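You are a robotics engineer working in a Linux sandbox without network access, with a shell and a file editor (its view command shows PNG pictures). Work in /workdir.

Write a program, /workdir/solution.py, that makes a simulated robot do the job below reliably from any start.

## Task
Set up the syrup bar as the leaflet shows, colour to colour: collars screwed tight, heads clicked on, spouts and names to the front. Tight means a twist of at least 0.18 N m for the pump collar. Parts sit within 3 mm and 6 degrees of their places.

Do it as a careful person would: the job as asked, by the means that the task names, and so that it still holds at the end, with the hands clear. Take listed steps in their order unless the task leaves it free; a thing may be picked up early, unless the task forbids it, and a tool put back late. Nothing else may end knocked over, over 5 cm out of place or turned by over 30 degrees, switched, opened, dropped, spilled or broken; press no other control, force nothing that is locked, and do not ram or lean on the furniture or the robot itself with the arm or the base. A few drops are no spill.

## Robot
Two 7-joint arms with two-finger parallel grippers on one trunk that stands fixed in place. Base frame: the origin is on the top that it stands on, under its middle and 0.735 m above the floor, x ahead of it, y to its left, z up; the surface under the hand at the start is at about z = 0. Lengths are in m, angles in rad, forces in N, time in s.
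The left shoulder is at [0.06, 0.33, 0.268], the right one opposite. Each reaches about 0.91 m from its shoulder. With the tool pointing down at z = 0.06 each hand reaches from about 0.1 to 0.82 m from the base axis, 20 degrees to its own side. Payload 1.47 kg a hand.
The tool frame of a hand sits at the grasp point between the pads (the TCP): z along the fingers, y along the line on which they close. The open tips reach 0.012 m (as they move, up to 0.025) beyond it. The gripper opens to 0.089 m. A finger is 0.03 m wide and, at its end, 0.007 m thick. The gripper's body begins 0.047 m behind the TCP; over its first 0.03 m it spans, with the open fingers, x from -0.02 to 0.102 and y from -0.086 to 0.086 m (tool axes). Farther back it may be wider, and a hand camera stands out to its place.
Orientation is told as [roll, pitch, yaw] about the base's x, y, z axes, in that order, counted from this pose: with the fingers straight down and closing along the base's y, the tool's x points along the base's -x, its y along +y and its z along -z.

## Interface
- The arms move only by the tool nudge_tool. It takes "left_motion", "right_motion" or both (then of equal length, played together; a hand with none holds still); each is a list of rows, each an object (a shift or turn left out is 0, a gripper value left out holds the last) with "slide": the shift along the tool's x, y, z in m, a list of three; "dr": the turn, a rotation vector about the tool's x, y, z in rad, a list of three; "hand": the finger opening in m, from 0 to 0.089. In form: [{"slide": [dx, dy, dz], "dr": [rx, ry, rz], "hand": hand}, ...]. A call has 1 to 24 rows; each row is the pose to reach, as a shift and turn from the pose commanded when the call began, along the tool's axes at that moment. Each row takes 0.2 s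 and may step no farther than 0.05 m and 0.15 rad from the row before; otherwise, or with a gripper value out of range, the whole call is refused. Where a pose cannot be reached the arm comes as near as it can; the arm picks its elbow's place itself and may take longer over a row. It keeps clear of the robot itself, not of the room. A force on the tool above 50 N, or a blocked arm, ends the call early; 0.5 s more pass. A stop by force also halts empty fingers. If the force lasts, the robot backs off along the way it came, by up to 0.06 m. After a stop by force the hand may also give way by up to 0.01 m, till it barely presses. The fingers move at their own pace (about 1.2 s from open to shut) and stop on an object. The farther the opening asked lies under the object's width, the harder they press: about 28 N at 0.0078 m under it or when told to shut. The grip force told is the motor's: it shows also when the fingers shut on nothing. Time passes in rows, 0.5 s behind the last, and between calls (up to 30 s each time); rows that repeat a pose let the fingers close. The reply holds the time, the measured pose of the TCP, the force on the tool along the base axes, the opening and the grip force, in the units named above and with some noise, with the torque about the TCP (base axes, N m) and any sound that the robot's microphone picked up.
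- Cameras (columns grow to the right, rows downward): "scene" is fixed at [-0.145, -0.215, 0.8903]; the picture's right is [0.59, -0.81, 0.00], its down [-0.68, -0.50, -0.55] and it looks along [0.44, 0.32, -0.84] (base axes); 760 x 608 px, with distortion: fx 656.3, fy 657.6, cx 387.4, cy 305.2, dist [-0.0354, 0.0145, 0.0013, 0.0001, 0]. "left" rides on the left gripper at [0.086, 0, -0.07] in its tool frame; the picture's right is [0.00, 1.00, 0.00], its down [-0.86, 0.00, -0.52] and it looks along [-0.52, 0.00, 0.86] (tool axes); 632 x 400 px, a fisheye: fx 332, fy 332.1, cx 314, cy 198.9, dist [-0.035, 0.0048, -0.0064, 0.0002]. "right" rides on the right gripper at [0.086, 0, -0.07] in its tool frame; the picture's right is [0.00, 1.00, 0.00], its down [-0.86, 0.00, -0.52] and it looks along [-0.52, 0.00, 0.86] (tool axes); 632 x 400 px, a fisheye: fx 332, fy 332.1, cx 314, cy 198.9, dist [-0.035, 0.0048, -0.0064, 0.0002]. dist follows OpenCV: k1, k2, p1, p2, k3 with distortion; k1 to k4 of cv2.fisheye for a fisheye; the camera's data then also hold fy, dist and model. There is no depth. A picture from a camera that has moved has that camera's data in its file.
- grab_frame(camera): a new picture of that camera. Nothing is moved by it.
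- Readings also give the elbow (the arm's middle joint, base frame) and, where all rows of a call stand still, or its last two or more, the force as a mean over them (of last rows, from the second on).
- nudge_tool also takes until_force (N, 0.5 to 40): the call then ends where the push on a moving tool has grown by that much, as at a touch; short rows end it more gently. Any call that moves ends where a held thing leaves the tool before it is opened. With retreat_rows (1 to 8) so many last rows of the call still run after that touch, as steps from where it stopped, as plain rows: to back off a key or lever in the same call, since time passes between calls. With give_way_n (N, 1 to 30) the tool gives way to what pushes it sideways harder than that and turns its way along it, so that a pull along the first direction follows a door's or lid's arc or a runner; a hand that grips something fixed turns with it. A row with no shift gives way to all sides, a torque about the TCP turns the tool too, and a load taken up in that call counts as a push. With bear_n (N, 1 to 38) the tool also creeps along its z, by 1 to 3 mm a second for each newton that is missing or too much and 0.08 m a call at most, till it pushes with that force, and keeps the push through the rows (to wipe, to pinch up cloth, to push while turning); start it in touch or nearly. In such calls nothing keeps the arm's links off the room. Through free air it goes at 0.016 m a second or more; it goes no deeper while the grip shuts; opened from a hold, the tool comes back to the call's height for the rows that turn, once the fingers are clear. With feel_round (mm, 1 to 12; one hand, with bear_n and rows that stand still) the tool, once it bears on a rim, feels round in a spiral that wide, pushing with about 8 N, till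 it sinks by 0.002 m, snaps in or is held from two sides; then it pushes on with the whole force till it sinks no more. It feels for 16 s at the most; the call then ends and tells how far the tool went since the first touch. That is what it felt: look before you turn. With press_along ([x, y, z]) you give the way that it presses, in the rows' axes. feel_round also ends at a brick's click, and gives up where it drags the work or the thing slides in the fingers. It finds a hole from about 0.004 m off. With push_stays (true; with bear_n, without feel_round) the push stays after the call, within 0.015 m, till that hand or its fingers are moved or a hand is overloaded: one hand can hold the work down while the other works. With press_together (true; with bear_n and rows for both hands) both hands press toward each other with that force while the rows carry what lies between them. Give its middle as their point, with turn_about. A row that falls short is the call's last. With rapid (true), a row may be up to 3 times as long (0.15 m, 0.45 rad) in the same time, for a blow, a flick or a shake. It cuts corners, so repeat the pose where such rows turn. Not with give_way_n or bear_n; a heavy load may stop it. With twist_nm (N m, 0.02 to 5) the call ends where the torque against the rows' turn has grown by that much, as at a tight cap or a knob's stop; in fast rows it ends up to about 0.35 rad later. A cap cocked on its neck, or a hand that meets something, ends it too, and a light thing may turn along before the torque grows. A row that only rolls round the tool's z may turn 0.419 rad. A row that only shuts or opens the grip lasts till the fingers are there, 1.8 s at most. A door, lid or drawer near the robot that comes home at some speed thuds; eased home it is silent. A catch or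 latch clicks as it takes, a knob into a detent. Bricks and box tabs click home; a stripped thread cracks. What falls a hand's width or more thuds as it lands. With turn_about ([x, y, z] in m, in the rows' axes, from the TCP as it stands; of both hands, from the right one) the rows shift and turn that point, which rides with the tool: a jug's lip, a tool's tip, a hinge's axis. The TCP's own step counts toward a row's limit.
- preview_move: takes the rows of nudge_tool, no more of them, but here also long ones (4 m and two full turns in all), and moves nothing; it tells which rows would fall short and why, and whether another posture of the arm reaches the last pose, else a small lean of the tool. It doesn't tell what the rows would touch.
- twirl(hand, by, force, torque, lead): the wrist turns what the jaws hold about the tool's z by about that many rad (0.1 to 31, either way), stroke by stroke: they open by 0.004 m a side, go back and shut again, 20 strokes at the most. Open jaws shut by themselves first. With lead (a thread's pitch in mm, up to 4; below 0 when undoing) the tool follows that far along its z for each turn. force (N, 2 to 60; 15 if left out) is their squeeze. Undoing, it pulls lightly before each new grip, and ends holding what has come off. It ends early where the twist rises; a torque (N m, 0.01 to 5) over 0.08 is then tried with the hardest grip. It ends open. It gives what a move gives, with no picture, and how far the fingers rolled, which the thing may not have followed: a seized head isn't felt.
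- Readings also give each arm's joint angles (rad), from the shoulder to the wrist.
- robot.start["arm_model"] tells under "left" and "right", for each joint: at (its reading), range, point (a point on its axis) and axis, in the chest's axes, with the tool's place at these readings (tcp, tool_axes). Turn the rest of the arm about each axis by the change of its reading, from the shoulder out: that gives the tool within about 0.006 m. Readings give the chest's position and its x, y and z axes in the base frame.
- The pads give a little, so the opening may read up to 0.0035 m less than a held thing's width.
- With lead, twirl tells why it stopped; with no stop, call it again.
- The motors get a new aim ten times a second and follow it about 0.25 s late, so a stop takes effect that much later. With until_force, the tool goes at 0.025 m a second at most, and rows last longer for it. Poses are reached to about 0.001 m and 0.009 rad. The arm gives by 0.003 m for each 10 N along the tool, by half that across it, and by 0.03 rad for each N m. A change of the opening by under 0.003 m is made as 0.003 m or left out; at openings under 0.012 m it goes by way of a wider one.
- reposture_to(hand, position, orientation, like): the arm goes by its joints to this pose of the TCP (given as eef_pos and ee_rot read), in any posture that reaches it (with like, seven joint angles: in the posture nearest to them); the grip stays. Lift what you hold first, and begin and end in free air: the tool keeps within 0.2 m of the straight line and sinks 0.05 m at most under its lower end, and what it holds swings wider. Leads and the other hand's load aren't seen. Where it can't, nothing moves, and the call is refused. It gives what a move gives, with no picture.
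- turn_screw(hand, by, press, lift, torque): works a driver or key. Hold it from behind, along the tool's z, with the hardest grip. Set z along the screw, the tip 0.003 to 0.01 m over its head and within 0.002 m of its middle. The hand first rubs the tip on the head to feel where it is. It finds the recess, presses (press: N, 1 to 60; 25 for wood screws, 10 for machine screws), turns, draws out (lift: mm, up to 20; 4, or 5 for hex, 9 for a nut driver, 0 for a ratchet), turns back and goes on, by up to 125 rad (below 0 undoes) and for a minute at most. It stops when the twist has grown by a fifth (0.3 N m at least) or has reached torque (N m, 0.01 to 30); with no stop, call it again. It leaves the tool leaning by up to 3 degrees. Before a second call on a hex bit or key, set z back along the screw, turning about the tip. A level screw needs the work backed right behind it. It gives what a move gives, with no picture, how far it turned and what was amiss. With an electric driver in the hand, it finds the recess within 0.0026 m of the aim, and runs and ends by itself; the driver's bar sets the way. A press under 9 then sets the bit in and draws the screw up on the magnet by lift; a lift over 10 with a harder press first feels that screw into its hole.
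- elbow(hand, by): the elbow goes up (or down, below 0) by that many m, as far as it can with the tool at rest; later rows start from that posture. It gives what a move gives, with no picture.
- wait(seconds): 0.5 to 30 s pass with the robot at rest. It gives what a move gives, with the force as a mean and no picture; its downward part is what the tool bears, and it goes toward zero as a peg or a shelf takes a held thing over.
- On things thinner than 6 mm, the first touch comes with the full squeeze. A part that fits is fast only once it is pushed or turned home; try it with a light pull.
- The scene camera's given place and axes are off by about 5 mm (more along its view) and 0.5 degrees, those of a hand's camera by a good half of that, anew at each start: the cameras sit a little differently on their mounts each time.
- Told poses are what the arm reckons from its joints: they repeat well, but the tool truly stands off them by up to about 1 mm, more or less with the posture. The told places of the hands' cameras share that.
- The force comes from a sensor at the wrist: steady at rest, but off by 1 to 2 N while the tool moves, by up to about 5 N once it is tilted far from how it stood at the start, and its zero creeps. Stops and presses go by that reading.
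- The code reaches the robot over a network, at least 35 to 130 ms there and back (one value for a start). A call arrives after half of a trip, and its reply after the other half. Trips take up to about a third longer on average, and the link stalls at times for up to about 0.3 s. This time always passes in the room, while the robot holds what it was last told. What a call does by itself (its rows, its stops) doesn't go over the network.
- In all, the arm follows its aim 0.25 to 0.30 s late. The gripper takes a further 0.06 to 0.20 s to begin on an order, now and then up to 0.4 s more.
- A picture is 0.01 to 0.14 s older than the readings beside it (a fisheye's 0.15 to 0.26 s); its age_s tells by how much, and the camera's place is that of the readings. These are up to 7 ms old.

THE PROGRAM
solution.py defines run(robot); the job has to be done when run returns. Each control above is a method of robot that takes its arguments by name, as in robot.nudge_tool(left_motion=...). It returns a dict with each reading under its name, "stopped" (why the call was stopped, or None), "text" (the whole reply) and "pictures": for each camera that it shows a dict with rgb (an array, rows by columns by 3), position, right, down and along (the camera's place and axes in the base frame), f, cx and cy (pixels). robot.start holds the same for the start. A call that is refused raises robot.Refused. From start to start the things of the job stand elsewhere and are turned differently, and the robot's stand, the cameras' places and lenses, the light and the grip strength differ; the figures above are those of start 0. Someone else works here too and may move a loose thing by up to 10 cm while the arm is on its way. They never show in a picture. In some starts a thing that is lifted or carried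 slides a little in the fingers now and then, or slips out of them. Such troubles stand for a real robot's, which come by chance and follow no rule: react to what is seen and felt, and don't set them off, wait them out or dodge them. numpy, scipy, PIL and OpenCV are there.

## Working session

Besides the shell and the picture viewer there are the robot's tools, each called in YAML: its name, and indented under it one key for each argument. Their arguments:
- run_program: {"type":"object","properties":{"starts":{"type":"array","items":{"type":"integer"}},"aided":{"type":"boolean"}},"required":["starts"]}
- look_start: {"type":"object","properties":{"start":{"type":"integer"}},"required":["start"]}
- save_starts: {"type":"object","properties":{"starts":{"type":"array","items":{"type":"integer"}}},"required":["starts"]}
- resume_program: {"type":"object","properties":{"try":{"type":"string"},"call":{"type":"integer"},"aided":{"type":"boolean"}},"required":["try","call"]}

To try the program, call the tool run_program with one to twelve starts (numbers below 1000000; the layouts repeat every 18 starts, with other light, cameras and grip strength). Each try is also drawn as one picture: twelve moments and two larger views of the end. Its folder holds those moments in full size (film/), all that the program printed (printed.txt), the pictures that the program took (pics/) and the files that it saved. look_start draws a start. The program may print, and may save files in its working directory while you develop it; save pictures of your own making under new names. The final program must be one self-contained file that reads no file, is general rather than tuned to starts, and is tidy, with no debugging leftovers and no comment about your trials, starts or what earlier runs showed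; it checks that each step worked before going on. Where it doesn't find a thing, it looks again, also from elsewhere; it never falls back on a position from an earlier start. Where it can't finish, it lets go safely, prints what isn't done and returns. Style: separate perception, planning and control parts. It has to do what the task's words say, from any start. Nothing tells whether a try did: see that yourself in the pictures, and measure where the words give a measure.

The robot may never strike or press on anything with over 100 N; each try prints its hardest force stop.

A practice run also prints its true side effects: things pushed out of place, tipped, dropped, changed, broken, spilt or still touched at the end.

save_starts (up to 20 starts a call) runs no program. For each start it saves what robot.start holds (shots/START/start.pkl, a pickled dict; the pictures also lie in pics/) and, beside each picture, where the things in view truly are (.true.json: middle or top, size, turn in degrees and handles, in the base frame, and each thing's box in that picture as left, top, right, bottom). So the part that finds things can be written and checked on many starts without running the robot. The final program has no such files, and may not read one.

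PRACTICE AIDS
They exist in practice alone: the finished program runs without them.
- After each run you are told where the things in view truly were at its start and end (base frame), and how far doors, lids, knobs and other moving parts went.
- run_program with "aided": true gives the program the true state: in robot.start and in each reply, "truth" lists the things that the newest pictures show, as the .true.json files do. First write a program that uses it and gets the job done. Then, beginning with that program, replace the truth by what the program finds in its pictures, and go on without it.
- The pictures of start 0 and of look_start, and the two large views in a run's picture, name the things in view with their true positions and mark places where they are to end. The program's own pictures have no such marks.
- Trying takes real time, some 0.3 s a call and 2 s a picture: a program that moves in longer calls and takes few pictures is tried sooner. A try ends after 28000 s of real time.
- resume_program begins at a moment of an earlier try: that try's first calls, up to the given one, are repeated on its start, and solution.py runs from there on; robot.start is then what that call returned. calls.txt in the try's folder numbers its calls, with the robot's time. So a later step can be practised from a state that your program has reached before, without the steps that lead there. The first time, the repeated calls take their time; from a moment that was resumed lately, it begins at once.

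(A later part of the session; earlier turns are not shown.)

run_program:
  starts: [270,271,272,273,274,275,276,277,278,279,280,281]

```text
start 270: the program ran to its end; ended at 1209 s after 602 calls; force stops 0; side effects: none; picture: runs/048_start270/film.png
truly, at the start (base frame, m): syrup caddy middle [0.276, 0.207, 0.02], turned 170.0 degrees; yellow syrup bottle middle [0.182, 0.338, 0.061], turned 73.0 degrees; yellow syrup pump middle [0.493, 0.362, 0.088], turned -88.0 degrees; yellow name card middle [0.436, -0.086, 0.028], turned -86.0 degrees; red syrup bottle middle [0.254, 0.513, 0.061], turned 59.0 degrees; red syrup pump middle [0.489, 0.486, 0.088], turned -88.0 degrees; red name card middle [0.441, -0.166, 0.028], turned -86.0 degrees; green syrup bottle middle [0.32, 0.335, 0.061], turned 160.0 degrees; green syrup pump middle [0.491, 0.424, 0.088], turned -88.0 degrees; green name card middle [0.431, -0.006, 0.028], turned -86.0 degrees; pump collar middle [0.238, 0.072, 0.009], turned -92.0 degrees; yellow pump head middle [0.338, -0.161, 0.012], turned -68.0 degrees; pump collar middle [0.173, -0.076, 0.009], turned 101.0 degrees; red pump head middle [0.354, 0.066, 0.012], turned 37.0 degrees; pump collar middle [0.205, -0.183, 0.009], turned -81.0 degrees; green pump head middle [0.314, -0.032, 0.012], turned -76.0 degrees
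truly, at the end (base frame, m): syrup caddy middle [0.314, 0.206, 0.02], turned 169.0 degrees; yellow syrup bottle middle [0.39, 0.174, 0.075], turned 80.0 degrees; yellow syrup pump middle [0.389, 0.173, 0.104], turned -98.0 degrees; yellow name card middle [0.4, 0.229, 0.047], turned 169.0 degrees; red syrup bottle middle [0.311, 0.188, 0.075], turned -10.0 degrees; red syrup pump middle [0.311, 0.188, 0.104], turned -155.0 degrees; red name card middle [0.322, 0.243, 0.047], turned 169.0 degrees; green syrup bottle middle [0.232, 0.203, 0.075], turned 169.0 degrees; green syrup pump middle [0.232, 0.203, 0.104], turned -160.0 degrees; green name card middle [0.243, 0.257, 0.047], turned 169.0 degrees; pump collar middle [0.232, 0.203, 0.132], turned -79.0 degrees; yellow pump head middle [0.392, 0.189, 0.18], turned 170.0 degrees; pump collar middle [0.39, 0.174, 0.132], turned 112.0 degrees; red pump head middle [0.314, 0.204, 0.18], turned 170.0 degrees; pump collar middle [0.311, 0.188, 0.132], turned -67.0 degrees; green pump head middle [0.235, 0.219, 0.18], turned 170.0 degrees
The syrup bar is set up.

start 271: the program ran to its end; ended at 1173 s after 582 calls; force stops 0; side effects: none; picture: runs/048_start271/film.png
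truly, at the start (base frame, m): syrup caddy middle [0.326, 0.101, 0.02], turned -90.0 degrees; yellow syrup bottle middle [0.203, 0.105, 0.061], turned 69.0 degrees; yellow syrup pump middle [0.436, 0.286, 0.088], turned -93.0 degrees; yellow name card middle [0.448, -0.2, 0.028], turned -88.0 degrees; red syrup bottle middle [0.303, 0.54, 0.061], turned -64.0 degrees; red syrup pump middle [0.442, 0.409, 0.088], turned -93.0 degrees; red name card middle [0.451, -0.28, 0.028], turned -88.0 degrees; green syrup bottle middle [0.174, 0.267, 0.061], turned -148.0 degrees; green syrup pump middle [0.439, 0.347, 0.088], turned -93.0 degrees; green name card middle [0.445, -0.12, 0.028], turned -88.0 degrees; pump collar middle [0.136, -0.044, 0.009], turned 57.0 degrees; yellow pump head middle [0.238, -0.156, 0.012], turned -43.0 degrees; pump collar middle [0.127, -0.144, 0.009], turned -92.0 degrees; red pump head middle [0.215, -0.086, 0.012], turned -115.0 degrees; pump collar middle [0.145, -0.246, 0.009], turned -105.0 degrees; green pump head middle [0.362, -0.191, 0.012], turned -81.0 degrees
truly, at the end (base frame, m): syrup caddy middle [0.326, 0.101, 0.02], turned -90.0 degrees; yellow syrup bottle middle [0.345, 0.181, 0.075], turned 2.0 degrees; yellow syrup pump middle [0.345, 0.181, 0.104], turned -123.0 degrees; yellow name card middle [0.287, 0.181, 0.047], turned -90.0 degrees; red syrup bottle middle [0.345, 0.101, 0.075], turned -89.0 degrees; red syrup pump middle [0.345, 0.1, 0.104], turned -125.0 degrees; red name card middle [0.289, 0.1, 0.047], turned -90.0 degrees; green syrup bottle middle [0.345, 0.021, 0.075], turned -178.0 degrees; green syrup pump middle [0.345, 0.022, 0.104], turned -126.0 degrees; green name card middle [0.288, 0.02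, 0.047], turned -90.0 degrees; pump collar middle [0.345, 0.021, 0.132], turned 80.0 degrees; yellow pump head middle [0.329, 0.181, 0.18], turned -91.0 degrees; pump collar middle [0.345, 0.101, 0.132], turned -45.0 degrees; red pump head middle [0.329, 0.101, 0.18], turned -91.0 degrees; pump collar middle [0.345, 0.181, 0.132], turned -179.0 degrees; green pump head middle [0.329, 0.021, 0.18], turned -90.0 degrees
The syrup bar is set up.

start 272: the program ran to its end; ended at 1755 s after 928 calls; force stops 1, the hardest at 50 N; side effects: none; picture: runs/048_start272/film.png
truly, at the start (base frame, m): syrup caddy middle [0.338, 0.053, 0.02], turned -177.0 degrees; yellow syrup bottle middle [0.155, 0.143, 0.061], turned 3.0 degrees; yellow syrup pump middle [0.293, 0.206, 0.088], turned -57.0 degrees; yellow name card middle [0.465, -0.197, 0.028], turned -91.0 degrees; red syrup bottle middle [0.273, 0.535, 0.061], turned -171.0 degrees; red syrup pump middle [0.225, 0.31, 0.088], turned -57.0 degrees; red name card middle [0.463, -0.277, 0.028], turned -91.0 degrees; green syrup bottle middle [0.142, 0.018, 0.061], turned -22.0 degrees; green syrup pump middle [0.259, 0.258, 0.088], turned -57.0 degrees; green name card middle [0.467, -0.117, 0.028], turned -91.0 degrees; pump collar middle [0.169, -0.054, 0.009], turned -76.0 degrees; yellow pump head middle [0.345, -0.265, 0.012], turned 36.0 degrees; pump collar middle [0.239, -0.087, 0.009], turned -91.0 degrees; red pump head middle [0.315, -0.061, 0.012], turned -85.0 degrees; pump collar middle [0.164, -0.158, 0.009], turned -84.0 degrees; green pump head middle [0.316, -0.183, 0.012], turned -82.0 degrees
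truly, at the end (base frame, m): syrup caddy middle [0.338, 0.053, 0.02], turned -177.0 degrees; yellow syrup bottle middle [0.419, 0.04, 0.075], turned -85.0 degrees; yellow syrup pump middle [0.419, 0.039, 0.104], turned -80.0 degrees; yellow name card middle [0.416, 0.096, 0.047], turned -177.0 degrees; red syrup bottle middle [0.339, 0.035, 0.075], turned 94.0 degrees; red syrup pump middle [0.339, 0.035, 0.104], turned -168.0 degrees; red name card middle [0.335, 0.091, 0.047], turned -177.0 degrees; green syrup bottle middle [0.26, 0.031, 0.075], turned 3.0 degrees; green syrup pump middle [0.26, 0.031, 0.104], turned -127.0 degrees; green name card middle [0.257, 0.088, 0.047], turned -177.0 degrees; pump collar middle [0.419, 0.04, 0.132], turned -50.0 degrees; yellow pump head middle [0.418, 0.055, 0.18], turned -177.0 degrees; pump collar middle [0.339, 0.035, 0.132], turned -97.0 degrees; red pump head middle [0.338, 0.051, 0.18], turned -176.0 degrees; pump collar middle [0.26, 0.031, 0.132], turned 2.0 degrees; green pump head middle [0.259, 0.047, 0.18], turned -178.0 degrees
Trouble: the left hand did not get through: stopped in row 5 (left hand): the held thing left the tool; the commanded pose is now the measured one
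Trouble: the fingers did not close on the green bottle
Trouble: there is no room to set the green bottle down
Trouble: the yellow pump seems to have slipped in the fingers
Trouble: the green pump seems to have slipped in the fingers
Trouble: the red pump seems to have slipped in the fingers
Trouble: the left arm was stopped: stopped (left hand): the held thing left the tool; the commanded pose is now the measured one
Trouble: the yellow card seems to have slipped in the fingers
The syrup bar is set up.

start 273: the program ran to its end; ended at 1137 s after 556 calls; force stops 0; side effects: none; picture: runs/048_start273/film.png
truly, at the start (base frame, m): syrup caddy middle [0.417, 0.164, 0.02], turned -82.0 degrees; yellow syrup bottle middle [0.196, 0.308, 0.061], turned -9.0 degrees; yellow syrup pump middle [0.401, 0.359, 0.088], turned -110.0 degrees; yellow name card middle [0.423, -0.155, 0.028], turned -96.0 degrees; red syrup bottle middle [0.278, 0.513, 0.061], turned -34.0 degrees; red syrup pump middle [0.444, 0.476, 0.088], turned -110.0 degrees; red name card middle [0.415, -0.234, 0.028], turned -96.0 degrees; green syrup bottle middle [0.211, 0.151, 0.061], turned 81.0 degrees; green syrup pump middle [0.423, 0.418, 0.088], turned -110.0 degrees; green name card middle [0.432, -0.075, 0.028], turned -96.0 degrees; pump collar middle [0.243, 0.016, 0.009], turned -16.0 degrees; yellow pump head middle [0.28, -0.096, 0.012], turned -21.0 degrees; pump collar middle [0.17, -0.027, 0.009], turned 99.0 degrees; red pump head middle [0.331, -0.029, 0.012], turned -108.0 degrees; pump collar middle [0.16, -0.149, 0.009], turned -104.0 degrees; green pump head middle [0.351, -0.103, 0.012], turned -82.0 degrees
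truly, at the end (base frame, m): syrup caddy middle [0.417, 0.164, 0.02], turned -82.0 degrees; yellow syrup bottle middle [0.424, 0.245, 0.075], turned -82.0 degrees; yellow syrup pump middle [0.424, 0.245, 0.104], turned -133.0 degrees; yellow name card middle [0.368, 0.237, 0.047], turned -81.0 degrees; red syrup bottle middle [0.435, 0.166, 0.075], turned -80.0 degrees; red syrup pump middle [0.435, 0.166, 0.104], turned -158.0 degrees; red name card middle [0.38, 0.159, 0.047], turned -82.0 degrees; green syrup bottle middle [0.447, 0.086, 0.075], turned 8.0 degrees; green syrup pump middle [0.447, 0.086, 0.104], turned 172.0 degrees; green name card middle [0.391, 0.079, 0.047], turned -82.0 degrees; pump collar middle [0.447, 0.086, 0.132], turned 11.0 degrees; yellow pump head middle [0.408, 0.243, 0.181], turned -82.0 degrees; pump collar middle [0.424, 0.245, 0.132], turned 126.0 degrees; red pump head middle [0.419, 0.164, 0.18], turned -83.0 degrees; pump collar middle [0.435, 0.166, 0.132], turned -44.0 degrees; green pump head middle [0.431, 0.084, 0.18], turned -82.0 degrees
The syrup bar is set up.

start 274: the program ran to its end; ended at 1164 s after 589 calls; force stops 0; side effects: none; picture: runs/048_start274/film.png
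truly, at the start (base frame, m): syrup caddy middle [0.285, 0.177, 0.02], turned -132.0 degrees; yellow syrup bottle middle [0.422, 0.602, 0.061], turned 156.0 degrees; yellow syrup pump middle [0.409, 0.351, 0.088], turned -88.0 degrees; yellow name card middle [0.447, -0.113, 0.028], turned -105.0 degrees; red syrup bottle middle [0.619, 0.404, 0.061], turned -95.0 degrees; red syrup pump middle [0.404, 0.475, 0.088], turned -88.0 degrees; red name card middle [0.427, -0.19, 0.028], turned -105.0 degrees; green syrup bottle middle [0.189, 0.397, 0.061], turned -146.0 degrees; green syrup pump middle [0.406, 0.413, 0.088], turned -88.0 degrees; green name card middle [0.467, -0.035, 0.028], turned -105.0 degrees; pump collar middle [0.244, -0.021, 0.009], turned 81.0 degrees; yellow pump head middle [0.301, -0.204, 0.012], turned -92.0 degrees; pump collar middle [0.163, -0.042, 0.009], turned 33.0 degrees; red pump head middle [0.315, -0.035, 0.012], turned -98.0 degrees; pump collar middle [0.18, -0.113, 0.009], turned -60.0 degrees; green pump head middle [0.348, -0.12, 0.012], turned -60.0 degrees
truly, at the end (base frame, m): syrup caddy middle [0.303, 0.138, 0.02], turned -119.0 degrees; yellow syrup bottle middle [0.357, 0.2, 0.075], turned 61.0 degrees; yellow syrup pump middle [0.358, 0.199, 0.104], turned -114.0 degrees; yellow name card middle [0.308, 0.227, 0.047], turned -119.0 degrees; red syrup bottle middle [0.319, 0.129, 0.075], turned 63.0 degrees; red syrup pump middle [0.319, 0.129, 0.104], turned -140.0 degrees; red name card middle [0.27, 0.157, 0.047], turned -119.0 degrees; green syrup bottle middle [0.28, 0.06, 0.075], turned 63.0 degrees; green syrup pump middle [0.28, 0.06, 0.104], turned -172.0 degrees; green name card middle [0.231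, 0.087, 0.047], turned -118.0 degrees; pump collar middle [0.28, 0.06, 0.132], turned 102.0 degrees; yellow pump head middle [0.344, 0.207, 0.18], turned -119.0 degrees; pump collar middle [0.319, 0.129, 0.132], turned 55.0 degrees; red pump head middle [0.305, 0.137, 0.181], turned -120.0 degrees; pump collar middle [0.357, 0.2, 0.132], turned -9.0 degrees; green pump head middle [0.266, 0.068, 0.18], turned -119.0 degrees
The syrup bar is set up.

start 275: the program ran to its end; ended at 1283 s after 622 calls; force stops 1, the hardest at 50 N; side effects: none; picture: runs/048_start275/film.png
truly, at the start (base frame, m): syrup caddy middle [0.262, 0.148, 0.02], turned 169.0 degrees; yellow syrup bottle middle [0.266, 0.473, 0.061], turned -173.0 degrees; yellow syrup pump middle [0.401, 0.292, 0.088], turned -64.0 degrees; yellow name card middle [0.474, -0.219, 0.028], turned -111.0 degrees; red syrup bottle middle [0.383, 0.509, 0.061], turned 25.0 degrees; red syrup pump middle [0.348, 0.404, 0.088], turned -64.0 degrees; red name card middle [0.445, -0.293, 0.028], turned -111.0 degrees; green syrup bottle middle [0.163, -0.051, 0.061], turned -8.0 degrees; green syrup pump middle [0.375, 0.348, 0.088], turned -64.0 degrees; green name card middle [0.503, -0.144, 0.028], turned -111.0 degrees; pump collar middle [0.312, -0.097, 0.009], turned -99.0 degrees; yellow pump head middle [0.284, -0.236, 0.012], turned -80.0 degrees; pump collar middle [0.172, -0.143, 0.009], turned -40.0 degrees; red pump head middle [0.382, -0.011, 0.012], turned 177.0 degrees; pump collar middle [0.17, -0.221, 0.009], turned -125.0 degrees; green pump head middle [0.292, -0.165, 0.012], turned -94.0 degrees
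truly, at the end (base frame, m): syrup caddy middle [0.264, 0.146, 0.02], turned 147.0 degrees; yellow name card middle [0.352, 0.134, 0.047], turned 147.0 degrees; red syrup bottle middle [0.255, 0.131, 0.075], turned -33.0 degrees; red syrup pump middle [0.255, 0.131, 0.104], turned -101.0 degrees; red name card middle [0.285, 0.178, 0.047], turned 147.0 degrees; green syrup bottle middle [0.187, 0.174, 0.075], turned 59.0 degrees; green syrup pump middle [0.188, 0.175, 0.104], turned -125.0 degrees; green name card middle [0.218, 0.222, 0.047], turned 147.0 degrees; pump collar middle [0.187, 0.174, 0.132], turned -76.0 degrees; yellow pump head middle [0.331, 0.101, 0.18], turned 147.0 degrees; pump collar middle [0.255, 0.131, 0.132], turned 4.0 degrees; red pump head middle [0.264, 0.144, 0.18], turned 147.0 degrees; green pump head middle [0.196, 0.188, 0.181], turned 148.0 degrees; pump rack middle [0.375, 0.347, 0.06], turned -65.0 degrees; leaflet middle [0.558, 0.14, 0.133], turned -94.0 degrees
The syrup bar is set up.

start 276: the program ran to its end; ended at 1365 s after 668 calls; force stops 0; side effects: none; picture: runs/048_start276/film.png
truly, at the start (base frame, m): syrup caddy middle [0.386, 0.176, 0.02], turned -86.0 degrees; yellow syrup bottle middle [0.214, 0.212, 0.061], turned -67.0 degrees; yellow syrup pump middle [0.469, 0.396, 0.088], turned -99.0 degrees; yellow name card middle [0.44, -0.103, 0.028], turned -97.0 degrees; red syrup bottle middle [0.37, 0.649, 0.061], turned 130.0 degrees; red syrup pump middle [0.489, 0.518, 0.088], turned -99.0 degrees; red name card middle [0.43, -0.182, 0.028], turned -97.0 degrees; green syrup bottle middle [0.23, 0.094, 0.061], turned 8.0 degrees; green syrup pump middle [0.479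, 0.457, 0.088], turned -99.0 degrees; green name card middle [0.45, -0.023, 0.028], turned -97.0 degrees; pump collar middle [0.214, 0.019, 0.009], turned -99.0 degrees; yellow pump head middle [0.256, -0.125, 0.012], turned -86.0 degrees; pump collar middle [0.216, -0.062, 0.009], turned -76.0 degrees; red pump head middle [0.354, -0.007, 0.012], turned -86.0 degrees; pump collar middle [0.271, -0.181, 0.009], turned 88.0 degrees; green pump head middle [0.299, -0.07, 0.012], turned -80.0 degrees
truly, at the end (base frame, m): syrup caddy middle [0.386, 0.176, 0.02], turned -86.0 degrees; yellow syrup bottle middle [0.398, 0.258, 0.075], turned 96.0 degrees; yellow syrup pump middle [0.398, 0.258, 0.104], turned -125.0 degrees; yellow name card middle [0.342, 0.252, 0.047], turned -86.0 degrees; red syrup bottle middle [0.404, 0.178, 0.075], turned 96.0 degrees; red syrup pump middle [0.404, 0.178, 0.104], turned -153.0 degrees; red name card middle [0.349, 0.174, 0.047], turned -85.0 degrees; green syrup bottle middle [0.41, 0.099, 0.075], turned 6.0 degrees; green syrup pump middle [0.411, 0.098, 0.104], turned -120.0 degrees; green name card middle [0.355, 0.094, 0.047], turned -86.0 degrees; pump collar middle [0.398, 0.258, 0.132], turned -74.0 degrees; yellow pump head middle [0.382, 0.257, 0.18], turned -87.0 degrees; pump collar middle [0.404, 0.178, 0.132], turned -50.0 degrees; red pump head middle [0.389, 0.177, 0.18], turned -87.0 degrees; pump collar middle [0.41, 0.099, 0.132], turned 111.0 degrees; green pump head middle [0.395, 0.097, 0.18], turned -86.0 degrees
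Trouble: the right arm was stopped: stopped (right hand): the held thing left the tool; the commanded pose is now the measured one
Trouble: the red card lies otherwise in the fingers than it seemed
The syrup bar is set up.

start 277: the program ran to its end; ended at 1750 s after 868 calls; force stops 0; side effects: none; picture: runs/048_start277/film.png
truly, at the start (base frame, m): syrup caddy middle [0.232, 0.178, 0.02], turned -172.0 degrees; yellow syrup bottle middle [0.068, 0.465, 0.061], turned 132.0 degrees; yellow syrup pump middle [0.403, 0.315, 0.088], turned -94.0 degrees; yellow name card middle [0.395, -0.065, 0.028], turned -91.0 degrees; red syrup bottle middle [0.277, 0.338, 0.061], turned -45.0 degrees; red syrup pump middle [0.412, 0.439, 0.088], turned -94.0 degrees; red name card middle [0.394, -0.145, 0.028], turned -91.0 degrees; green syrup bottle middle [0.349, 0.609, 0.061], turned -79.0 degrees; green syrup pump middle [0.408, 0.377, 0.088], turned -94.0 degrees; green name card middle [0.396, 0.015, 0.028], turned -91.0 degrees; pump collar middle [0.213, 0.052, 0.009], turned -113.0 degrees; yellow pump head middle [0.178, -0.181, 0.012], turned -89.0 degrees; pump collar middle [0.205, -0.044, 0.009], turned -80.0 degrees; red pump head middle [0.307, 0.013, 0.012], turned -107.0 degrees; pump collar middle [0.132, -0.044, 0.009], turned -79.0 degrees; green pump head middle [0.317, -0.125, 0.012], turned -108.0 degrees
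truly, at the end (base frame, m): syrup caddy middle [0.277, 0.175, 0.02], turned 145.0 degrees; yellow syrup bottle middle [0.333, 0.114, 0.075], turned 56.0 degrees; yellow syrup pump middle [0.333, 0.114, 0.104], turned -128.0 degrees; yellow name card middle [0.364, 0.161, 0.047], turned 145.0 degrees; red syrup bottle middle [0.267, 0.159, 0.075], turned -123.0 degrees; red syrup pump middle [0.266, 0.16, 0.104], turned -149.0 degrees; red name card middle [0.299, 0.206, 0.047], turned 145.0 degrees; green syrup bottle middle [0.202, 0.205, 0.075], turned 146.0 degrees; green syrup pump middle [0.201, 0.206, 0.104], turned -95.0 degrees; green name card middle [0.233, 0.252, 0.047], turned 145.0 degrees; pump collar middle [0.333, 0.114, 0.132], turned -100.0 degrees; yellow pump head middle [0.342, 0.127, 0.18], turned 145.0 degrees; pump collar middle [0.267, 0.159, 0.132], turned -71.0 degrees; red pump head middle [0.275, 0.173, 0.18], turned 146.0 degrees; pump collar middle [0.202, 0.205, 0.132], turned -59.0 degrees; green pump head middle [0.21, 0.219, 0.18], turned 147.0 degrees
Trouble: not where it was: red collar
Trouble: the red collar seems to have slipped in the fingers
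Trouble: the left arm was stopped: stopped (left hand): the held thing left the tool; the commanded pose is now the measured one
Trouble: the red card seems to have slipped in the fingers
Trouble: the green card seems to have slipped in the fingers
Trouble: the green card cannot be brought to its place as it is held
The syrup bar is set up.

start 278: the program ran to its end; ended at 1153 s after 586 calls; force stops 0; side effects: none; picture: runs/048_start278/film.png
truly, at the start (base frame, m): syrup caddy middle [0.259, 0.145, 0.02], turned 9.0 degrees; yellow syrup bottle middle [0.143, 0.459, 0.061], turned 160.0 degrees; yellow syrup pump middle [0.345, 0.434, 0.088], turned -83.0 degrees; yellow name card middle [0.395, -0.041, 0.028], turned -79.0 degrees; red syrup bottle middle [0.225, 0.263, 0.061], turned 141.0 degrees; red syrup pump middle [0.33, 0.557, 0.088], turned -83.0 degrees; red name card middle [0.41, -0.12, 0.028], turned -79.0 degrees; green syrup bottle middle [0.548, 0.451, 0.061], turned 142.0 degrees; green syrup pump middle [0.338, 0.495, 0.088], turned -83.0 degrees; green name card middle [0.38, 0.037, 0.028], turned -79.0 degrees; pump collar middle [0.162, 0.024, 0.009], turned -63.0 degrees; yellow pump head middle [0.284, -0.142, 0.012], turned -119.0 degrees; pump collar middle [0.116, -0.062, 0.009], turned -56.0 degrees; red pump head middle [0.31, -0.01, 0.012], turned -65.0 degrees; pump collar middle [0.192, -0.097, 0.009], turned 91.0 degrees; green pump head middle [0.305, -0.07, 0.012], turned -98.0 degrees
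truly, at the end (base frame, m): syrup caddy middle [0.259, 0.145, 0.02], turned 9.0 degrees; yellow syrup bottle middle [0.177, 0.152, 0.075], turned 99.0 degrees; yellow syrup pump middle [0.177, 0.152, 0.104], turned 137.0 degrees; yellow name card middle [0.186, 0.096, 0.047], turned 9.0 degrees; red syrup bottle middle [0.257, 0.163, 0.075], turned 99.0 degrees; red syrup pump middle [0.257, 0.163, 0.104], turned -169.0 degrees; red name card middle [0.265, 0.108, 0.047], turned 9.0 degrees; green syrup bottle middle [0.335, 0.175, 0.075], turned 10.0 degrees; green syrup pump middle [0.336, 0.175, 0.104], turned -132.0 degrees; green name card middle [0.344, 0.121, 0.047], turned 9.0 degrees; pump collar middle [0.257, 0.163, 0.132], turned -98.0 degrees; yellow pump head middle [0.18, 0.136, 0.18], turned 8.0 degrees; pump collar middle [0.177, 0.152, 0.132], turned -57.0 degrees; red pump head middle [0.259, 0.147, 0.18], turned 8.0 degrees; pump collar middle [0.335, 0.175, 0.132], turned 150.0 degrees; green pump head middle [0.338, 0.159, 0.18], turned 8.0 degrees
Trouble: the green bottle seems to have slipped in the fingers
The syrup bar is set up.

start 279: the program ran to its end; ended at 1401 s after 701 calls; force stops 0; side effects: none; picture: runs/048_start279/film.png
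truly, at the start (base frame, m): syrup caddy middle [0.167, 0.083, 0.02], turned 105.0 degrees; yellow syrup bottle middle [0.397, 0.005, 0.061], turned -120.0 degrees; yellow syrup pump middle [0.451, 0.224, 0.088], turned -89.0 degrees; yellow name card middle [0.443, -0.165, 0.028], turned -93.0 degrees; red syrup bottle middle [0.348, 0.092, 0.061], turned 30.0 degrees; red syrup pump middle [0.448, 0.348, 0.088], turned -89.0 degrees; red name card middle [0.439, -0.245, 0.028], turned -93.0 degrees; green syrup bottle middle [0.296, 0.557, 0.061], turned -105.0 degrees; green syrup pump middle [0.449, 0.286, 0.088], turned -89.0 degrees; green name card middle [0.447, -0.085, 0.028], turned -93.0 degrees; pump collar middle [0.304, -0.018, 0.009], turned -103.0 degrees; yellow pump head middle [0.285, -0.232, 0.012], turned -102.0 degrees; pump collar middle [0.182, -0.16, 0.009], turned -97.0 degrees; red pump head middle [0.225, -0.088, 0.012], turned -88.0 degrees; pump collar middle [0.193, -0.261, 0.009], turned 167.0 degrees; green pump head middle [0.31, -0.082, 0.012], turned -99.0 degrees
truly, at the end (base frame, m): syrup caddy middle [0.167, 0.083, 0.02], turned 105.0 degrees; yellow syrup bottle middle [0.171, 0.001, 0.075], turned -164.0 degrees; yellow syrup pump middle [0.171, 0.001, 0.104], turned -161.0 degrees; yellow name card middle [0.225, 0.015, 0.047], turned 105.0 degrees; red syrup bottle middle [0.15, 0.078, 0.075], turned 16.0 degrees; red syrup pump middle [0.149, 0.077, 0.104], turned -160.0 degrees; red name card middle [0.205, 0.092, 0.047], turned 104.0 degrees; green syrup bottle middle [0.13, 0.155, 0.075], turned -164.0 degrees; green syrup pump middle [0.13, 0.154, 0.104], turned -73.0 degrees; green name card middle [0.184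, 0.169, 0.047], turned 105.0 degrees; pump collar middle [0.171, 0.001, 0.132], turned -87.0 degrees; yellow pump head middle [0.187, 0.005, 0.18], turned 106.0 degrees; pump collar middle [0.15, 0.078, 0.132], turned -121.0 degrees; red pump head middle [0.164, 0.082, 0.18], turned 107.0 degrees; pump collar middle [0.13, 0.155, 0.132], turned 48.0 degrees; green pump head middle [0.145, 0.159, 0.18], turned 106.0 degrees
Trouble: the left hand did not get through: stopped in row 7 (left hand): the held thing left the tool; the commanded pose is now the measured one
Trouble: not where it was: red bottle
The syrup bar is set up.

start 280: the program ran to its end; ended at 1244 s after 581 calls; force stops 1, the hardest at 142 N; side effects: none; picture: runs/048_start280/film.png
truly, at the start (base frame, m): syrup caddy middle [0.328, 0.317, 0.02], turned 180.0 degrees; yellow syrup bottle middle [0.162, 0.457, 0.061], turned -175.0 degrees; yellow syrup pump middle [0.349, 0.431, 0.088], turned -99.0 degrees; yellow name card middle [0.467, -0.092, 0.028], turned -89.0 degrees; red syrup bottle middle [0.172, 0.629, 0.061], turned -72.0 degrees; red syrup pump middle [0.368, 0.553, 0.088], turned -99.0 degrees; red name card middle [0.469, -0.172, 0.028], turned -89.0 degrees; green syrup bottle middle [0.434, 0.134, 0.061], turned 50.0 degrees; green syrup pump middle [0.359, 0.492, 0.088], turned -99.0 degrees; green name card middle [0.466, -0.012, 0.028], turned -89.0 degrees; pump collar middle [0.162, 0.162, 0.009], turned -55.0 degrees; yellow pump head middle [0.272, -0.061, 0.012], turned 12.0 degrees; pump collar middle [0.236, 0.054, 0.009], turned -92.0 degrees; red pump head middle [0.348, 0.081, 0.012], turned -79.0 degrees; pump collar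 middle [0.181, -0.048, 0.009], turned -70.0 degrees; green pump head middle [0.346, 0.016, 0.012], turned -77.0 degrees
truly, at the end (base frame, m): syrup caddy middle [0.328, 0.317, 0.02], turned 180.0 degrees; yellow syrup bottle middle [0.162, 0.457, 0.061], turned -175.0 degrees; yellow syrup pump middle [0.349, 0.431, 0.088], turned -99.0 degrees; yellow name card middle [0.467, -0.092, 0.028], turned -89.0 degrees; red syrup bottle middle [0.172, 0.629, 0.061], turned -72.0 degrees; red syrup pump middle [0.368, 0.553, 0.088], turned -99.0 degrees; red name card middle [0.469, -0.172, 0.028], turned -89.0 degrees; green syrup bottle middle [0.434, 0.134, 0.061], turned 50.0 degrees; green syrup pump middle [0.359, 0.492, 0.088], turned -99.0 degrees; green name card middle [0.466, -0.012, 0.028], turned -89.0 degrees; pump collar middle [0.162, 0.162, 0.009], turned -55.0 degrees; yellow pump head middle [0.272, -0.061, 0.012], turned 12.0 degrees; pump collar middle [0.236, 0.054, 0.009], turned -92.0 degrees; red pump head middle [0.348, 0.081, 0.012], turned -79.0 degrees; pump collar middle [0.181, -0.048, 0.009], turned -70.0 degrees; green pump head middle [0.346, 0.016, 0.012], turned -77.0 degrees
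Trouble: the work so far is not as it was
Trouble: the work so far is not as it was
Trouble: the work so far is not as it was
Trouble: the work so far is not as it was
Trouble: the work so far is not as it was
Trouble: the work so far is not as it was
Trouble: the work so far is not as it was
Trouble: the work so far is not as it was
Trouble: the work so far is not as it was
Trouble: the work so far is not as it was
Trouble: the work so far is not as it was
Trouble: the left arm was stopped: stopped (left hand): the force on the tool passed its limit at 142 N (the readings are from after the stop); the commanded pose is now the measured one
Giving up: the next part could not be fitted
Not done: yellow bottle, red bottle, green bottle, yellow pump, red pump, green pump, yellow collar, red collar, green collar, yellow head, red head, green head, yellow card, red card, green card

start 281: the program ran to its end; ended at 1284 s after 642 calls; force stops 0; side effects: none; picture: runs/048_start281/film.png
truly, at the start (base frame, m): syrup caddy middle [0.293, 0.17, 0.02], turned 172.0 degrees; yellow syrup bottle middle [0.205, 0.355, 0.061], turned 58.0 degrees; yellow syrup pump middle [0.375, 0.333, 0.088], turned -83.0 degrees; yellow name card middle [0.437, -0.081, 0.028], turned -77.0 degrees; red syrup bottle middle [0.461, 0.46, 0.061], turned 98.0 degrees; red syrup pump middle [0.361, 0.456, 0.088], turned -83.0 degrees; red name card middle [0.454, -0.159, 0.028], turned -77.0 degrees; green syrup bottle middle [0.149, 0.543, 0.061], turned -122.0 degrees; green syrup pump middle [0.368, 0.394, 0.088], turned -83.0 degrees; green name card middle [0.419, -0.003, 0.028], turned -77.0 degrees; pump collar middle [0.256, 0.031, 0.009], turned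 63.0 degrees; yellow pump head middle [0.337, -0.213, 0.012], turned -54.0 degrees; pump collar middle [0.14, -0.056, 0.009], turned -124.0 degrees; red pump head middle [0.27, -0.051, 0.012], turned -133.0 degrees; pump collar middle [0.229, -0.199, 0.009], turned -80.0 degrees; green pump head middle [0.354, -0.083, 0.012], turned -113.0 degrees
truly, at the end (base frame, m): syrup caddy middle [0.295, 0.168, 0.02], turned 149.0 degrees; yellow syrup bottle middle [0.355, 0.112, 0.075], turned 60.0 degrees; yellow syrup pump middle [0.355, 0.112, 0.104], turned -111.0 degrees; yellow name card middle [0.383, 0.16, 0.047], turned 150.0 degrees; red syrup bottle middle [0.286, 0.153, 0.075], turned 60.0 degrees; red syrup pump middle [0.286, 0.152, 0.104], turned -144.0 degrees; red name card middle [0.314, 0.201, 0.047], turned 149.0 degrees; green syrup bottle middle [0.217, 0.194, 0.075], turned 152.0 degrees; green syrup pump middle [0.217, 0.193, 0.104], turned -114.0 degrees; green name card middle [0.246, 0.243, 0.047], turned 149.0 degrees; pump collar middle [0.286, 0.153, 0.132], turned 24.0 degrees; yellow pump head middle [0.364, 0.126, 0.18], turned 149.0 degrees; pump collar middle [0.355, 0.112, 0.132], turned -103.0 degrees; red pump head middle [0.294, 0.166, 0.18], turned 150.0 degrees; pump collar middle [0.217, 0.194, 0.132], turned 59.0 degrees; green pump head middle [0.226, 0.207, 0.181], turned 149.0 degrees
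Trouble: the red collar seems to have slipped in the fingers
Trouble: the green card seems to have slipped in the fingers
The syrup bar is set up.
```

View /workdir/runs/048_start280/film.png

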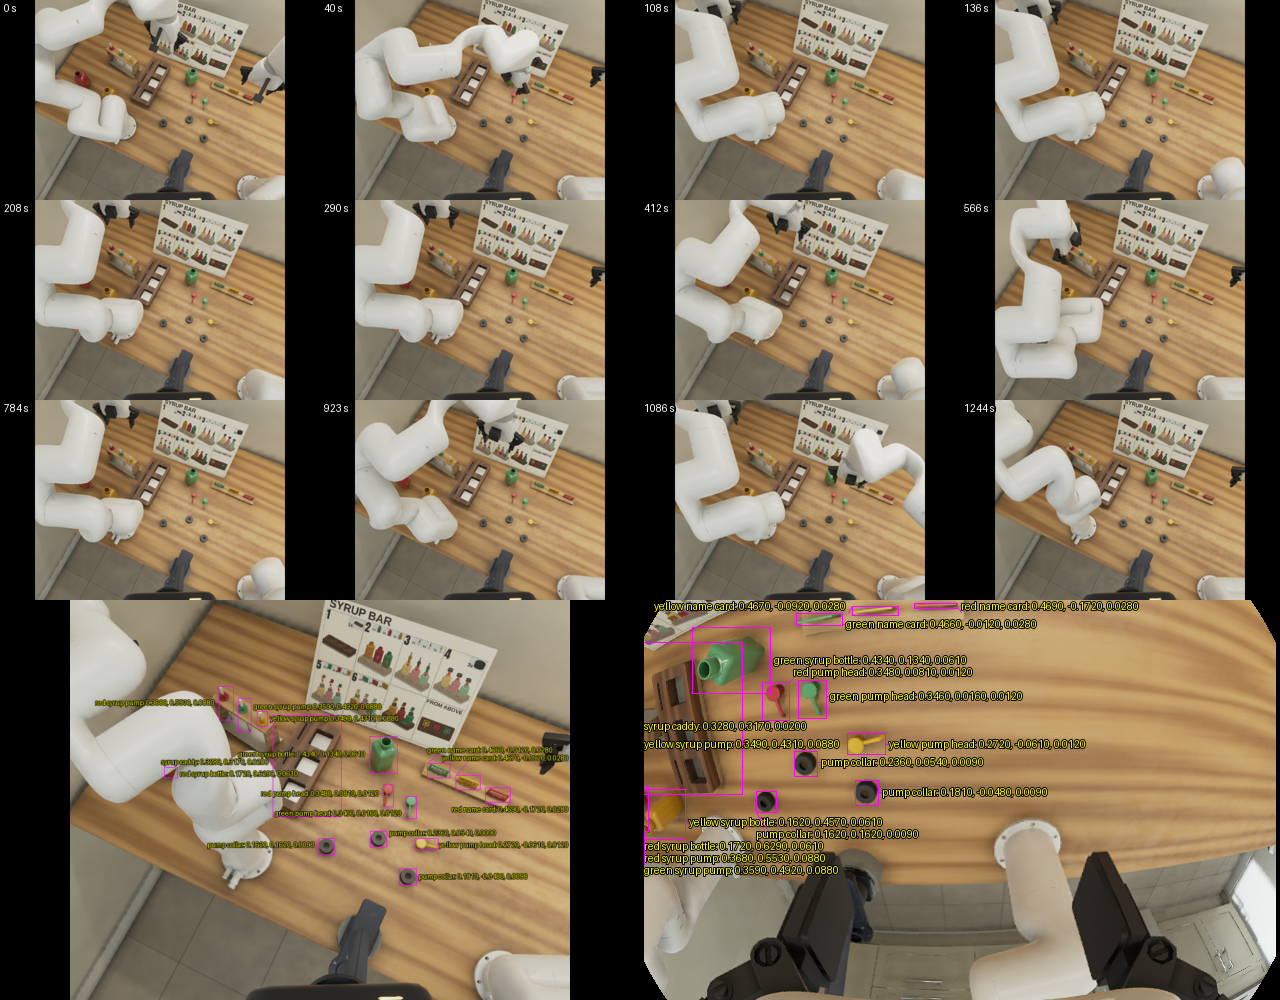

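```bash
cd /workdir; ls runs/048_start280 runs/048_start280/film; head -c 6000 runs/048_start280/calls.txt; echo; grep -n "142" runs/048_start280/calls.txt | head; wc -l src/*
```

```text
runs/048_start280:
calls.txt
film
film.png
pics
printed.txt
solution.py

runs/048_start280/film:
00_0s.png
01_40s.png
02_108s.png
03_136s.png
04_208s.png
05_290s.png
06_412s.png
07_566s.png
08_784s.png
09_923s.png
10_1086s.png
11_1244s.png
1 3.5 s nudge_tool
2 4.6 s nudge_tool
3 8.8 s reposture_to
4 9.9 s wait
5 10.1 s grab_frame
6 14.8 s reposture_to
7 16.0 s wait
8 16.1 s grab_frame
9 19.6 s reposture_to
10 20.7 s wait
11 20.8 s grab_frame
12 23.4 s reposture_to
13 24.5 s wait
14 24.6 s grab_frame
15 28.7 s reposture_to
16 29.8 s wait
17 29.9 s grab_frame
18 33.0 s reposture_to
19 34.1 s wait
20 34.2 s grab_frame
21 36.9 s reposture_to
22 38.6 s reposture_to
23 39.7 s wait
24 39.8 s grab_frame
25 43.1 s reposture_to
26 44.2 s wait
27 44.4 s grab_frame
28 47.3 s reposture_to
29 49.1 s reposture_to
30 53.9 s reposture_to
31 55.1 s wait
32 55.2 s grab_frame
33 59.0 s reposture_to
34 60.1 s wait
35 60.3 s grab_frame
36 63.7 s reposture_to
37 64.8 s wait
38 64.9 s grab_frame
39 98.8 s reposture_to
40 99.9 s wait
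41 100.0 s grab_frame
42 102.7 s reposture_to
43 103.8 s wait
44 104.0 s grab_frame
45 108.4 s reposture_to
46 111.0 s reposture_to
47 112.9 s reposture_to
48 114.8 s reposture_to
49 115.9 s wait
50 116.0 s grab_frame
51 120.9 s reposture_to
52 122.6 s reposture_to
53 125.2 s reposture_to
54 127.8 s reposture_to
55 128.9 s wait
56 129.1 s grab_frame
57 134.4 s reposture_to
58 136.1 s reposture_to
59 138.5 s reposture_to
60 140.1 s reposture_to
61 141.2 s wait
62 141.3 s grab_frame
63 146.8 s reposture_to
64 148.5 s reposture_to
65 149.7 s wait
66 149.8 s grab_frame
67 155.9 s reposture_to
68 157.0 s wait
69 157.1 s grab_frame
70 162.3 s reposture_to
71 163.4 s wait
72 163.5 s grab_frame
73 170.3 s reposture_to
74 171.6 s wait
75 171.7 s grab_frame
76 179.7 s reposture_to
77 180.8 s wait
78 180.9 s grab_frame
79 187.1 s reposture_to
80 188.2 s wait
81 188.3 s grab_frame
82 193.8 s wait
83 194.9 s wait
84 198.5 s reposture_to
85 199.6 s wait
86 199.7 s grab_frame
87 202.4 s reposture_to
88 203.5 s wait
89 203.7 s grab_frame
90 208.2 s reposture_to
91 210.2 s reposture_to
92 211.7 s reposture_to
93 213.1 s reposture_to
94 214.2 s wait
95 214.4 s grab_frame
96 219.0 s reposture_to
97 220.7 s reposture_to
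98 223.3 s reposture_to
99 225.9 s reposture_to
100 227.0 s wait
101 227.1 s grab_frame
102 231.4 s reposture_to
103 234.0 s reposture_to
104 235.7 s reposture_to
105 237.3 s reposture_to
106 238.4 s wait
107 238.5 s grab_frame
108 243.6 s reposture_to
109 245.4 s reposture_to
110 246.5 s wait
111 246.6 s grab_frame
112 252.0 s reposture_to
113 253.2 s wait
114 253.3 s grab_frame
115 258.3 s reposture_to
116 259.4 s wait
117 259.5 s grab_frame
118 266.4 s reposture_to
119 267.5 s wait
120 267.6 s grab_frame
121 275.8 s reposture_to
122 276.9 s wait
123 277.0 s grab_frame
124 283.6 s reposture_to
125 284.7 s wait
126 284.8 s grab_frame
127 290.4 s wait
128 291.6 s wait
129 295.1 s reposture_to
130 296.2 s wait
131 296.3 s grab_frame
132 299.0 s reposture_to
133 300.1 s wait
134 300.3 s grab_frame
135 304.6 s reposture_to
136 306.6 s reposture_to
137 308.1 s reposture_to
138 310.3 s reposture_to
139 311.4 s wait
140 311.6 s grab_frame
141 316.1 s reposture_to
142 317.8 s reposture_to
143 319.7 s reposture_to
144 322.3 s reposture_to
145 323.5 s wait
146 323.6 s grab_frame
147 328.6 s reposture_to
148 331.1 s reposture_to
149 332.8 s reposture_to
150 335.2 s reposture_to
151 336.3 s wait
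152 336.4 s grab_frame
153 341.4 s reposture_to
154 343.2 s reposture_to
155 344.3 s wait
156 344.4 s grab_frame
157 350.0 s reposture_to
158 351.1 s wait
159 351.2 s grab_frame
160 356.3 s reposture_to
161 357.4 s wait
162 357.6 s grab_frame
163 364.4 s reposture_to
164 365.5 s wait
165 365.6 s grab_frame
166 373.5 s reposture_to
167 374.6 s wait
168 374.8 s grab_frame
169 380.8 s reposture_to
170 381.9 s wait
171 382.0 s grab_frame
172 387.8 s wait
173 388.9 s wait
174 392.4 s reposture_to
175 393.6 s wait
176 393.7 s grab_frame
177 396.4 s reposture_to
178 397.5 s wait
179 397.6 s grab_frame
180 401.2 s reposture_to
181 403.2 s reposture_to
182 404.8 s reposture_to
183 406.3 s reposture_to
184 407.4 s wait
185 407.5 s grab_frame
186 412.1 s reposture_to
187 413.8 s reposture_to
188 416.4 s reposture_to
189 418.2 s reposture_to
190 419.3 s wait
191 419.4 s grab_frame
192 424.4 s reposture_to
193 427.0 s reposture_to
194 429.3 s reposture_to
195 430.9 s reposture_to
196 432.0 s wait
197 432.1 s grab_frame
198 436.4 s reposture_to
199 438.2 s reposture_to
200 439.3 s wait
201 439.4 s grab_frame
202 444.9 s reposture_to
203 446.0 s wait
204 446.1 s grab_frame
205 451.3 s reposture_to
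206 452.5 s wait
207 452.6 s grab_frame
208 459.4 s reposture_to
209 460.5 s wait
210 460.6 s grab_frame
211 468.7 s reposture_to
212 469.8 s wait
213 469.9 s grab_frame
214 475.9 s reposture_to
215 477.1 s wait
216 477.2 s grab_frame
217 482.7 s wait
218 483.9 s wait
219 487.4 s reposture_to
220 488.5 s wait
221 488.7 s grab_frame
222 491.4 s reposture_to
223 492.5 s wait
224 492.6 s grab_frame
225 497.1 s reposture_to
226 499.0 s reposture_to
227 500.5 s reposture_to
228 502.1 s reposture_to
229 503.2 s wait
230 503.4 s grab_frame
231 507.9 s reposture_to
232 509.6 s reposture_to
233 512.2 s reposture_to
234 514.8 s reposture_to
235 515.9 s wait
236 516.0 s grab_frame
237 520.9 s reposture_to
238 523.5 s reposture_to
239 525.8 s reposture_to
240 527.4 s reposture_to
241 528.5 s wait
242 528.6 s grab_frame
243 532.9 s reposture_to
244 535.5 s reposture_to
245 536.6 s wait
246 536.7 s grab_frame
247 542.4 s reposture_to
248 543.5 s wait
249 543.6 s grab_frame
250 548.8 s reposture_to
251 550.0 s wait
252 550.1 s grab_frame
253 556.9 s reposture_to
254 558.0 s wait
255 558.1 s grab_frame
256 566.0 s reposture_to
257 567.1 s wait
258 567.2 s grab_frame
259 573.3 s reposture_to
260 574.5 s wait
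261 574.6 s grab_frame
262 580.3 s wait
263 581.4 s wait
264 585.0 s reposture_to
265 586.1 s wait
266 586.2 s grab_frame
267 588.9 s reposture_to
268 590.0 s wait
269 590.1 s grab_frame
270 593.8 s reposture_to
271 595.7 s reposture_to
272 597.2 s reposture_to
273 598.7 s reposture_to
274 599.8 s wait
275 599.9 s grab_frame
276 604.4 s reposture_to
277 606.0 s reposture_to
2
142:142 317.8 s reposture_to
   171 src/a_geometry.py
   126 src/b_shapes.py
   136 src/c_arm.py
   364 src/d_vision.py
   306 src/e_scene.py
   470 src/f_planning.py
   139 src/fa_rescue.py
   165 src/g_control.py
   414 src/h_hands.py
   198 src/i_job.py
  2489 total
```

```bash
cd /workdir && tail -30 runs/048_start280/calls.txt; cat src/i_job.py
```

```text
552 1189.6 s reposture_to
553 1191.3 s reposture_to
554 1193.7 s reposture_to
555 1195.3 s reposture_to
556 1196.4 s wait
557 1196.5 s grab_frame
558 1200.3 s reposture_to
559 1202.1 s reposture_to
560 1203.2 s wait
561 1203.3 s grab_frame
562 1207.5 s reposture_to
563 1208.6 s wait
564 1208.7 s grab_frame
565 1212.4 s reposture_to
566 1213.5 s wait
567 1213.6 s grab_frame
568 1219.0 s reposture_to
569 1220.2 s wait
570 1220.3 s grab_frame
571 1226.6 s reposture_to
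572 1227.7 s wait
573 1227.8 s grab_frame
574 1231.9 s reposture_to
575 1233.0 s wait
576 1233.1 s grab_frame
577 1239.7 s reposture_to
578 1240.8 s wait
579 1241.9 s wait
580 1243.0 s wait
581 1244.2 s wait


# ======================================================================================
# The job
# ======================================================================================

PLACE_TOLERANCE, SPOUT_TOLERANCE = 0.003, np.radians(3)
MOST_TROUBLES = 40


class Job:
    """The leaflet's steps, each checked and tried again where it went wrong."""

    def __init__(self, robot):
        self.scene = Scene()
        self.hands = Hands(robot, self.scene)
        self.done, self.clicked, self.troubles = set(), set(), 0

    def pending(self, kinds=KINDS):
        return [part for kind in kinds for part in self.scene.parts[kind].values()
                if part not in self.done or not self.scene.is_seated(part)]

    def persist(self, step, *arguments, tries=12):
        """Does a step, after each trouble anew; tells whether it was done."""
        self.scene.snags.clear()
        for _ in range(tries):
            try:
                step(*arguments)
                DBG.snap(self)  #D
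                return True
            except Trouble as trouble:
                print(f'Trouble: {trouble}')
                DBG.trouble(self)  #D
                self.troubles += 1
                if self.troubles > MOST_TROUBLES:
                    raise
            with contextlib.suppress(Trouble):
                self.hands.recover()
        return False

    def verify(self, part, view, proud=0.0):
        """Checks that the view shows a part in its place."""
        scene = self.scene
        believed = part.pose
        if not scene.refit([part], [view], ON_ITS_SEAT):
            scene.lose(part)
            raise Trouble(f'the {part} is not seen in its place')
        error = inverse(raised(scene.seat(part), proud)) @ part.pose
        DBG.say(f'verify {(error[:3, 3] * 1000).round(1)} {np.degrees(wrap(yaw_of(error), np.pi / 2)):.1f}', part)  #D
        part.pose = pose_of(believed[:3, 3], part.pose[:3, :3])
        if part.kind == 'bottle':
            scene.refit([part], [view])
        if part.kind == 'head' and abs(yaw_of(error)) > SPOUT_TOLERANCE:
            raise Trouble(f'the spout of the {part} is not to the front')
        if length(error[:3, 3]) > PLACE_TOLERANCE + proud:
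            raise Trouble(f'the {part} does not sit well')

    def fit_head(self, head, arm):
        """Lets go of a head on its stem, or else turns its spout to the front; then clicks it on."""
        scene, hands = self.scene, self.hands
        if arm:
            arm.release(head)
        else:
            goal = pose_of(head.pose[:3, 3], scene.seat(head)[:3, :3])
            transfer = plan_transfer(head, goal, scene.things, hands.now())
            if transfer is None:
                raise Trouble(f'no hand can turn the {head}')
            arm = hands.drag(transfer, goal)
        if head not in self.clicked:
            self.verify(head, hands.look(arm), GRIPS['head'].proud)
            arm = hands.click(head)
            self.clicked.add(head)
        return arm

    def fetch(self, parts):
        """Picks up one of the parts: one that has fallen, or else the handiest."""
        scene, hands = self.scene, self.hands
        found = [part for part in parts if part.pose is not None]
        fallen = [part for part in found if tilt_of(part.pose) > 0.1]
        for plan, group in ((plan_rescue, fallen), (plan_transfer, set(found) - set(fallen)), (plan_rescue, found)):
            transfers = [plan(part, scene.seat(part), scene.things, hands.now()) for part in found if part in group]
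            if any(transfers):
                transfer = min(filter(None, transfers), key=lambda each: (each.thing not in scene.upset, each.price))
                self.done.discard(transfer.thing)
                self.clicked.discard(transfer.thing)
                return hands.pick(transfer)
        for part in found:
            in_stand = part.kind in scene.stands and part not in scene.upset
            transfer = not in_stand and plan_haul(part, scene.things, hands.now())
            if transfer:
                hands.put_back(hands.pick(transfer))
                raise Trouble(f'the {part} was hemmed in')
        scene.lose(*parts)
        raise Trouble('out of sight or reach: ' + names(parts))

    def advance(self, kinds):
        """Brings the next part to its place and fastens it."""
        scene, hands = self.scene, self.hands
        arm = hands.busy()
        if arm and arm.hold.misses >= (5 if arm.hold.part.kind in scene.stands else 2):
            hands.put_back(arm)
        hands.search()
        if not any(map(scene.is_seated, scene.loose)):
            self.shift(plan_caddy_slide)
        arm, pending = hands.busy(), self.pending(kinds)
        if not pending:
            return
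        parts = [part for part in pending if part.kind == pending[0].kind]
        if scene.caddy.pose is None or arm and arm.hold.part not in parts:
            if arm:
                hands.put_back(arm)
            raise Trouble('the work so far is not as it was')
        seated = [part for part in parts if scene.is_seated(part) and part.kind in ('collar', 'head')]
        if not arm and not seated:
            arm = self.fetch(parts)
        part = arm.hold.part if arm else seated[0]
        while arm and not arm.hold.grip.fits:
            arm = hands.pass_on(arm)
        if arm:
            hands.put(arm)
        if part.kind == 'collar':
            arm = hands.tighten(part, arm)
        elif part.kind == 'head':
            arm = self.fit_head(part, arm)
        else:
            arm.release(part)
        self.verify(part, hands.look(arm))
        self.done.add(part)

    def assemble(self, kinds):
        while self.pending(kinds):
            if not self.persist(self.advance, kinds):
                raise Trouble('the next part could not be fitted')

    def shift(self, plan):
        """Slides the caddy or the rack, and sets parts aside, for as long as plan(scene, postures) asks for it."""
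        scene, hands = self.scene, self.hands
        for _ in range(6):
            transfer, goal = plan(scene, hands.now()) or (None, None)
            if transfer is None:
                return
            if hands.busy():
                hands.put_back(hands.busy())
            elif transfer.thing.kind in KINDS:
                hands.set_aside(transfer, goal)
            else:
                hands.drag(transfer, goal)
                if transfer.thing is scene.caddy:
                    scene.lose(scene.caddy)
            hands.search()

    def look_over(self):
        """Looks at the whole bar; what is amiss becomes pending again."""
        scene, views = self.scene, []
        x, y, _ = carry(scene.caddy.pose, (0, -0.04, 0))
        for turn, side in itertools.product((0, 0.6, -0.6, 1.4, -1.4, np.pi), SIDES):
            views = views or self.hands.look_from(side, x, y, 0.29, yaw_of(scene.caddy.pose) - np.pi / 2 + turn)
        for view in views:
            scene.lose(*scene.gone([part for part in self.done if part.pose is not None], [view]))
            for head in filter(scene.is_seated, scene.parts['head'].values()):
                scene.refit([head], [view])
                if abs(yaw_of(inverse(scene.caddy.pose) @ head.pose)) > 1.5 * SPOUT_TOLERANCE:
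                    self.done.discard(head)

    def work(self):
        DBG.resume(self)  #D
        self.persist(self.hands.survey, tries=3)
        self.assemble(KINDS[:-1])
        self.persist(self.shift, plan_rack_slide, tries=3)
        try:
            self.assemble(KINDS)
            self.persist(self.look_over, tries=2)
            self.assemble(KINDS)
        finally:
            self.let_go()
            if not self.persist(self.shift, plan_rack_return, tries=3):
                print('Not done: the rack is not back in its place')

    def let_go(self):
        """Ends with the hands empty and clear of everything."""
        for _ in range(3):
            with contextlib.suppress(Trouble):
                self.hands.recover()
                if not self.hands.busy():
                    return
                self.hands.put_back(self.hands.busy())


def run(robot):
    job = Job(robot)
    DBG.job = job  #D
    try:
        job.work()
    except Trouble as trouble:
        print(f'Giving up: {trouble}')
    job.let_go()
    print('Not done: ' + names(job.pending()) if job.pending() else 'The syrup bar is set up.')
    DBG.end()  #D
```

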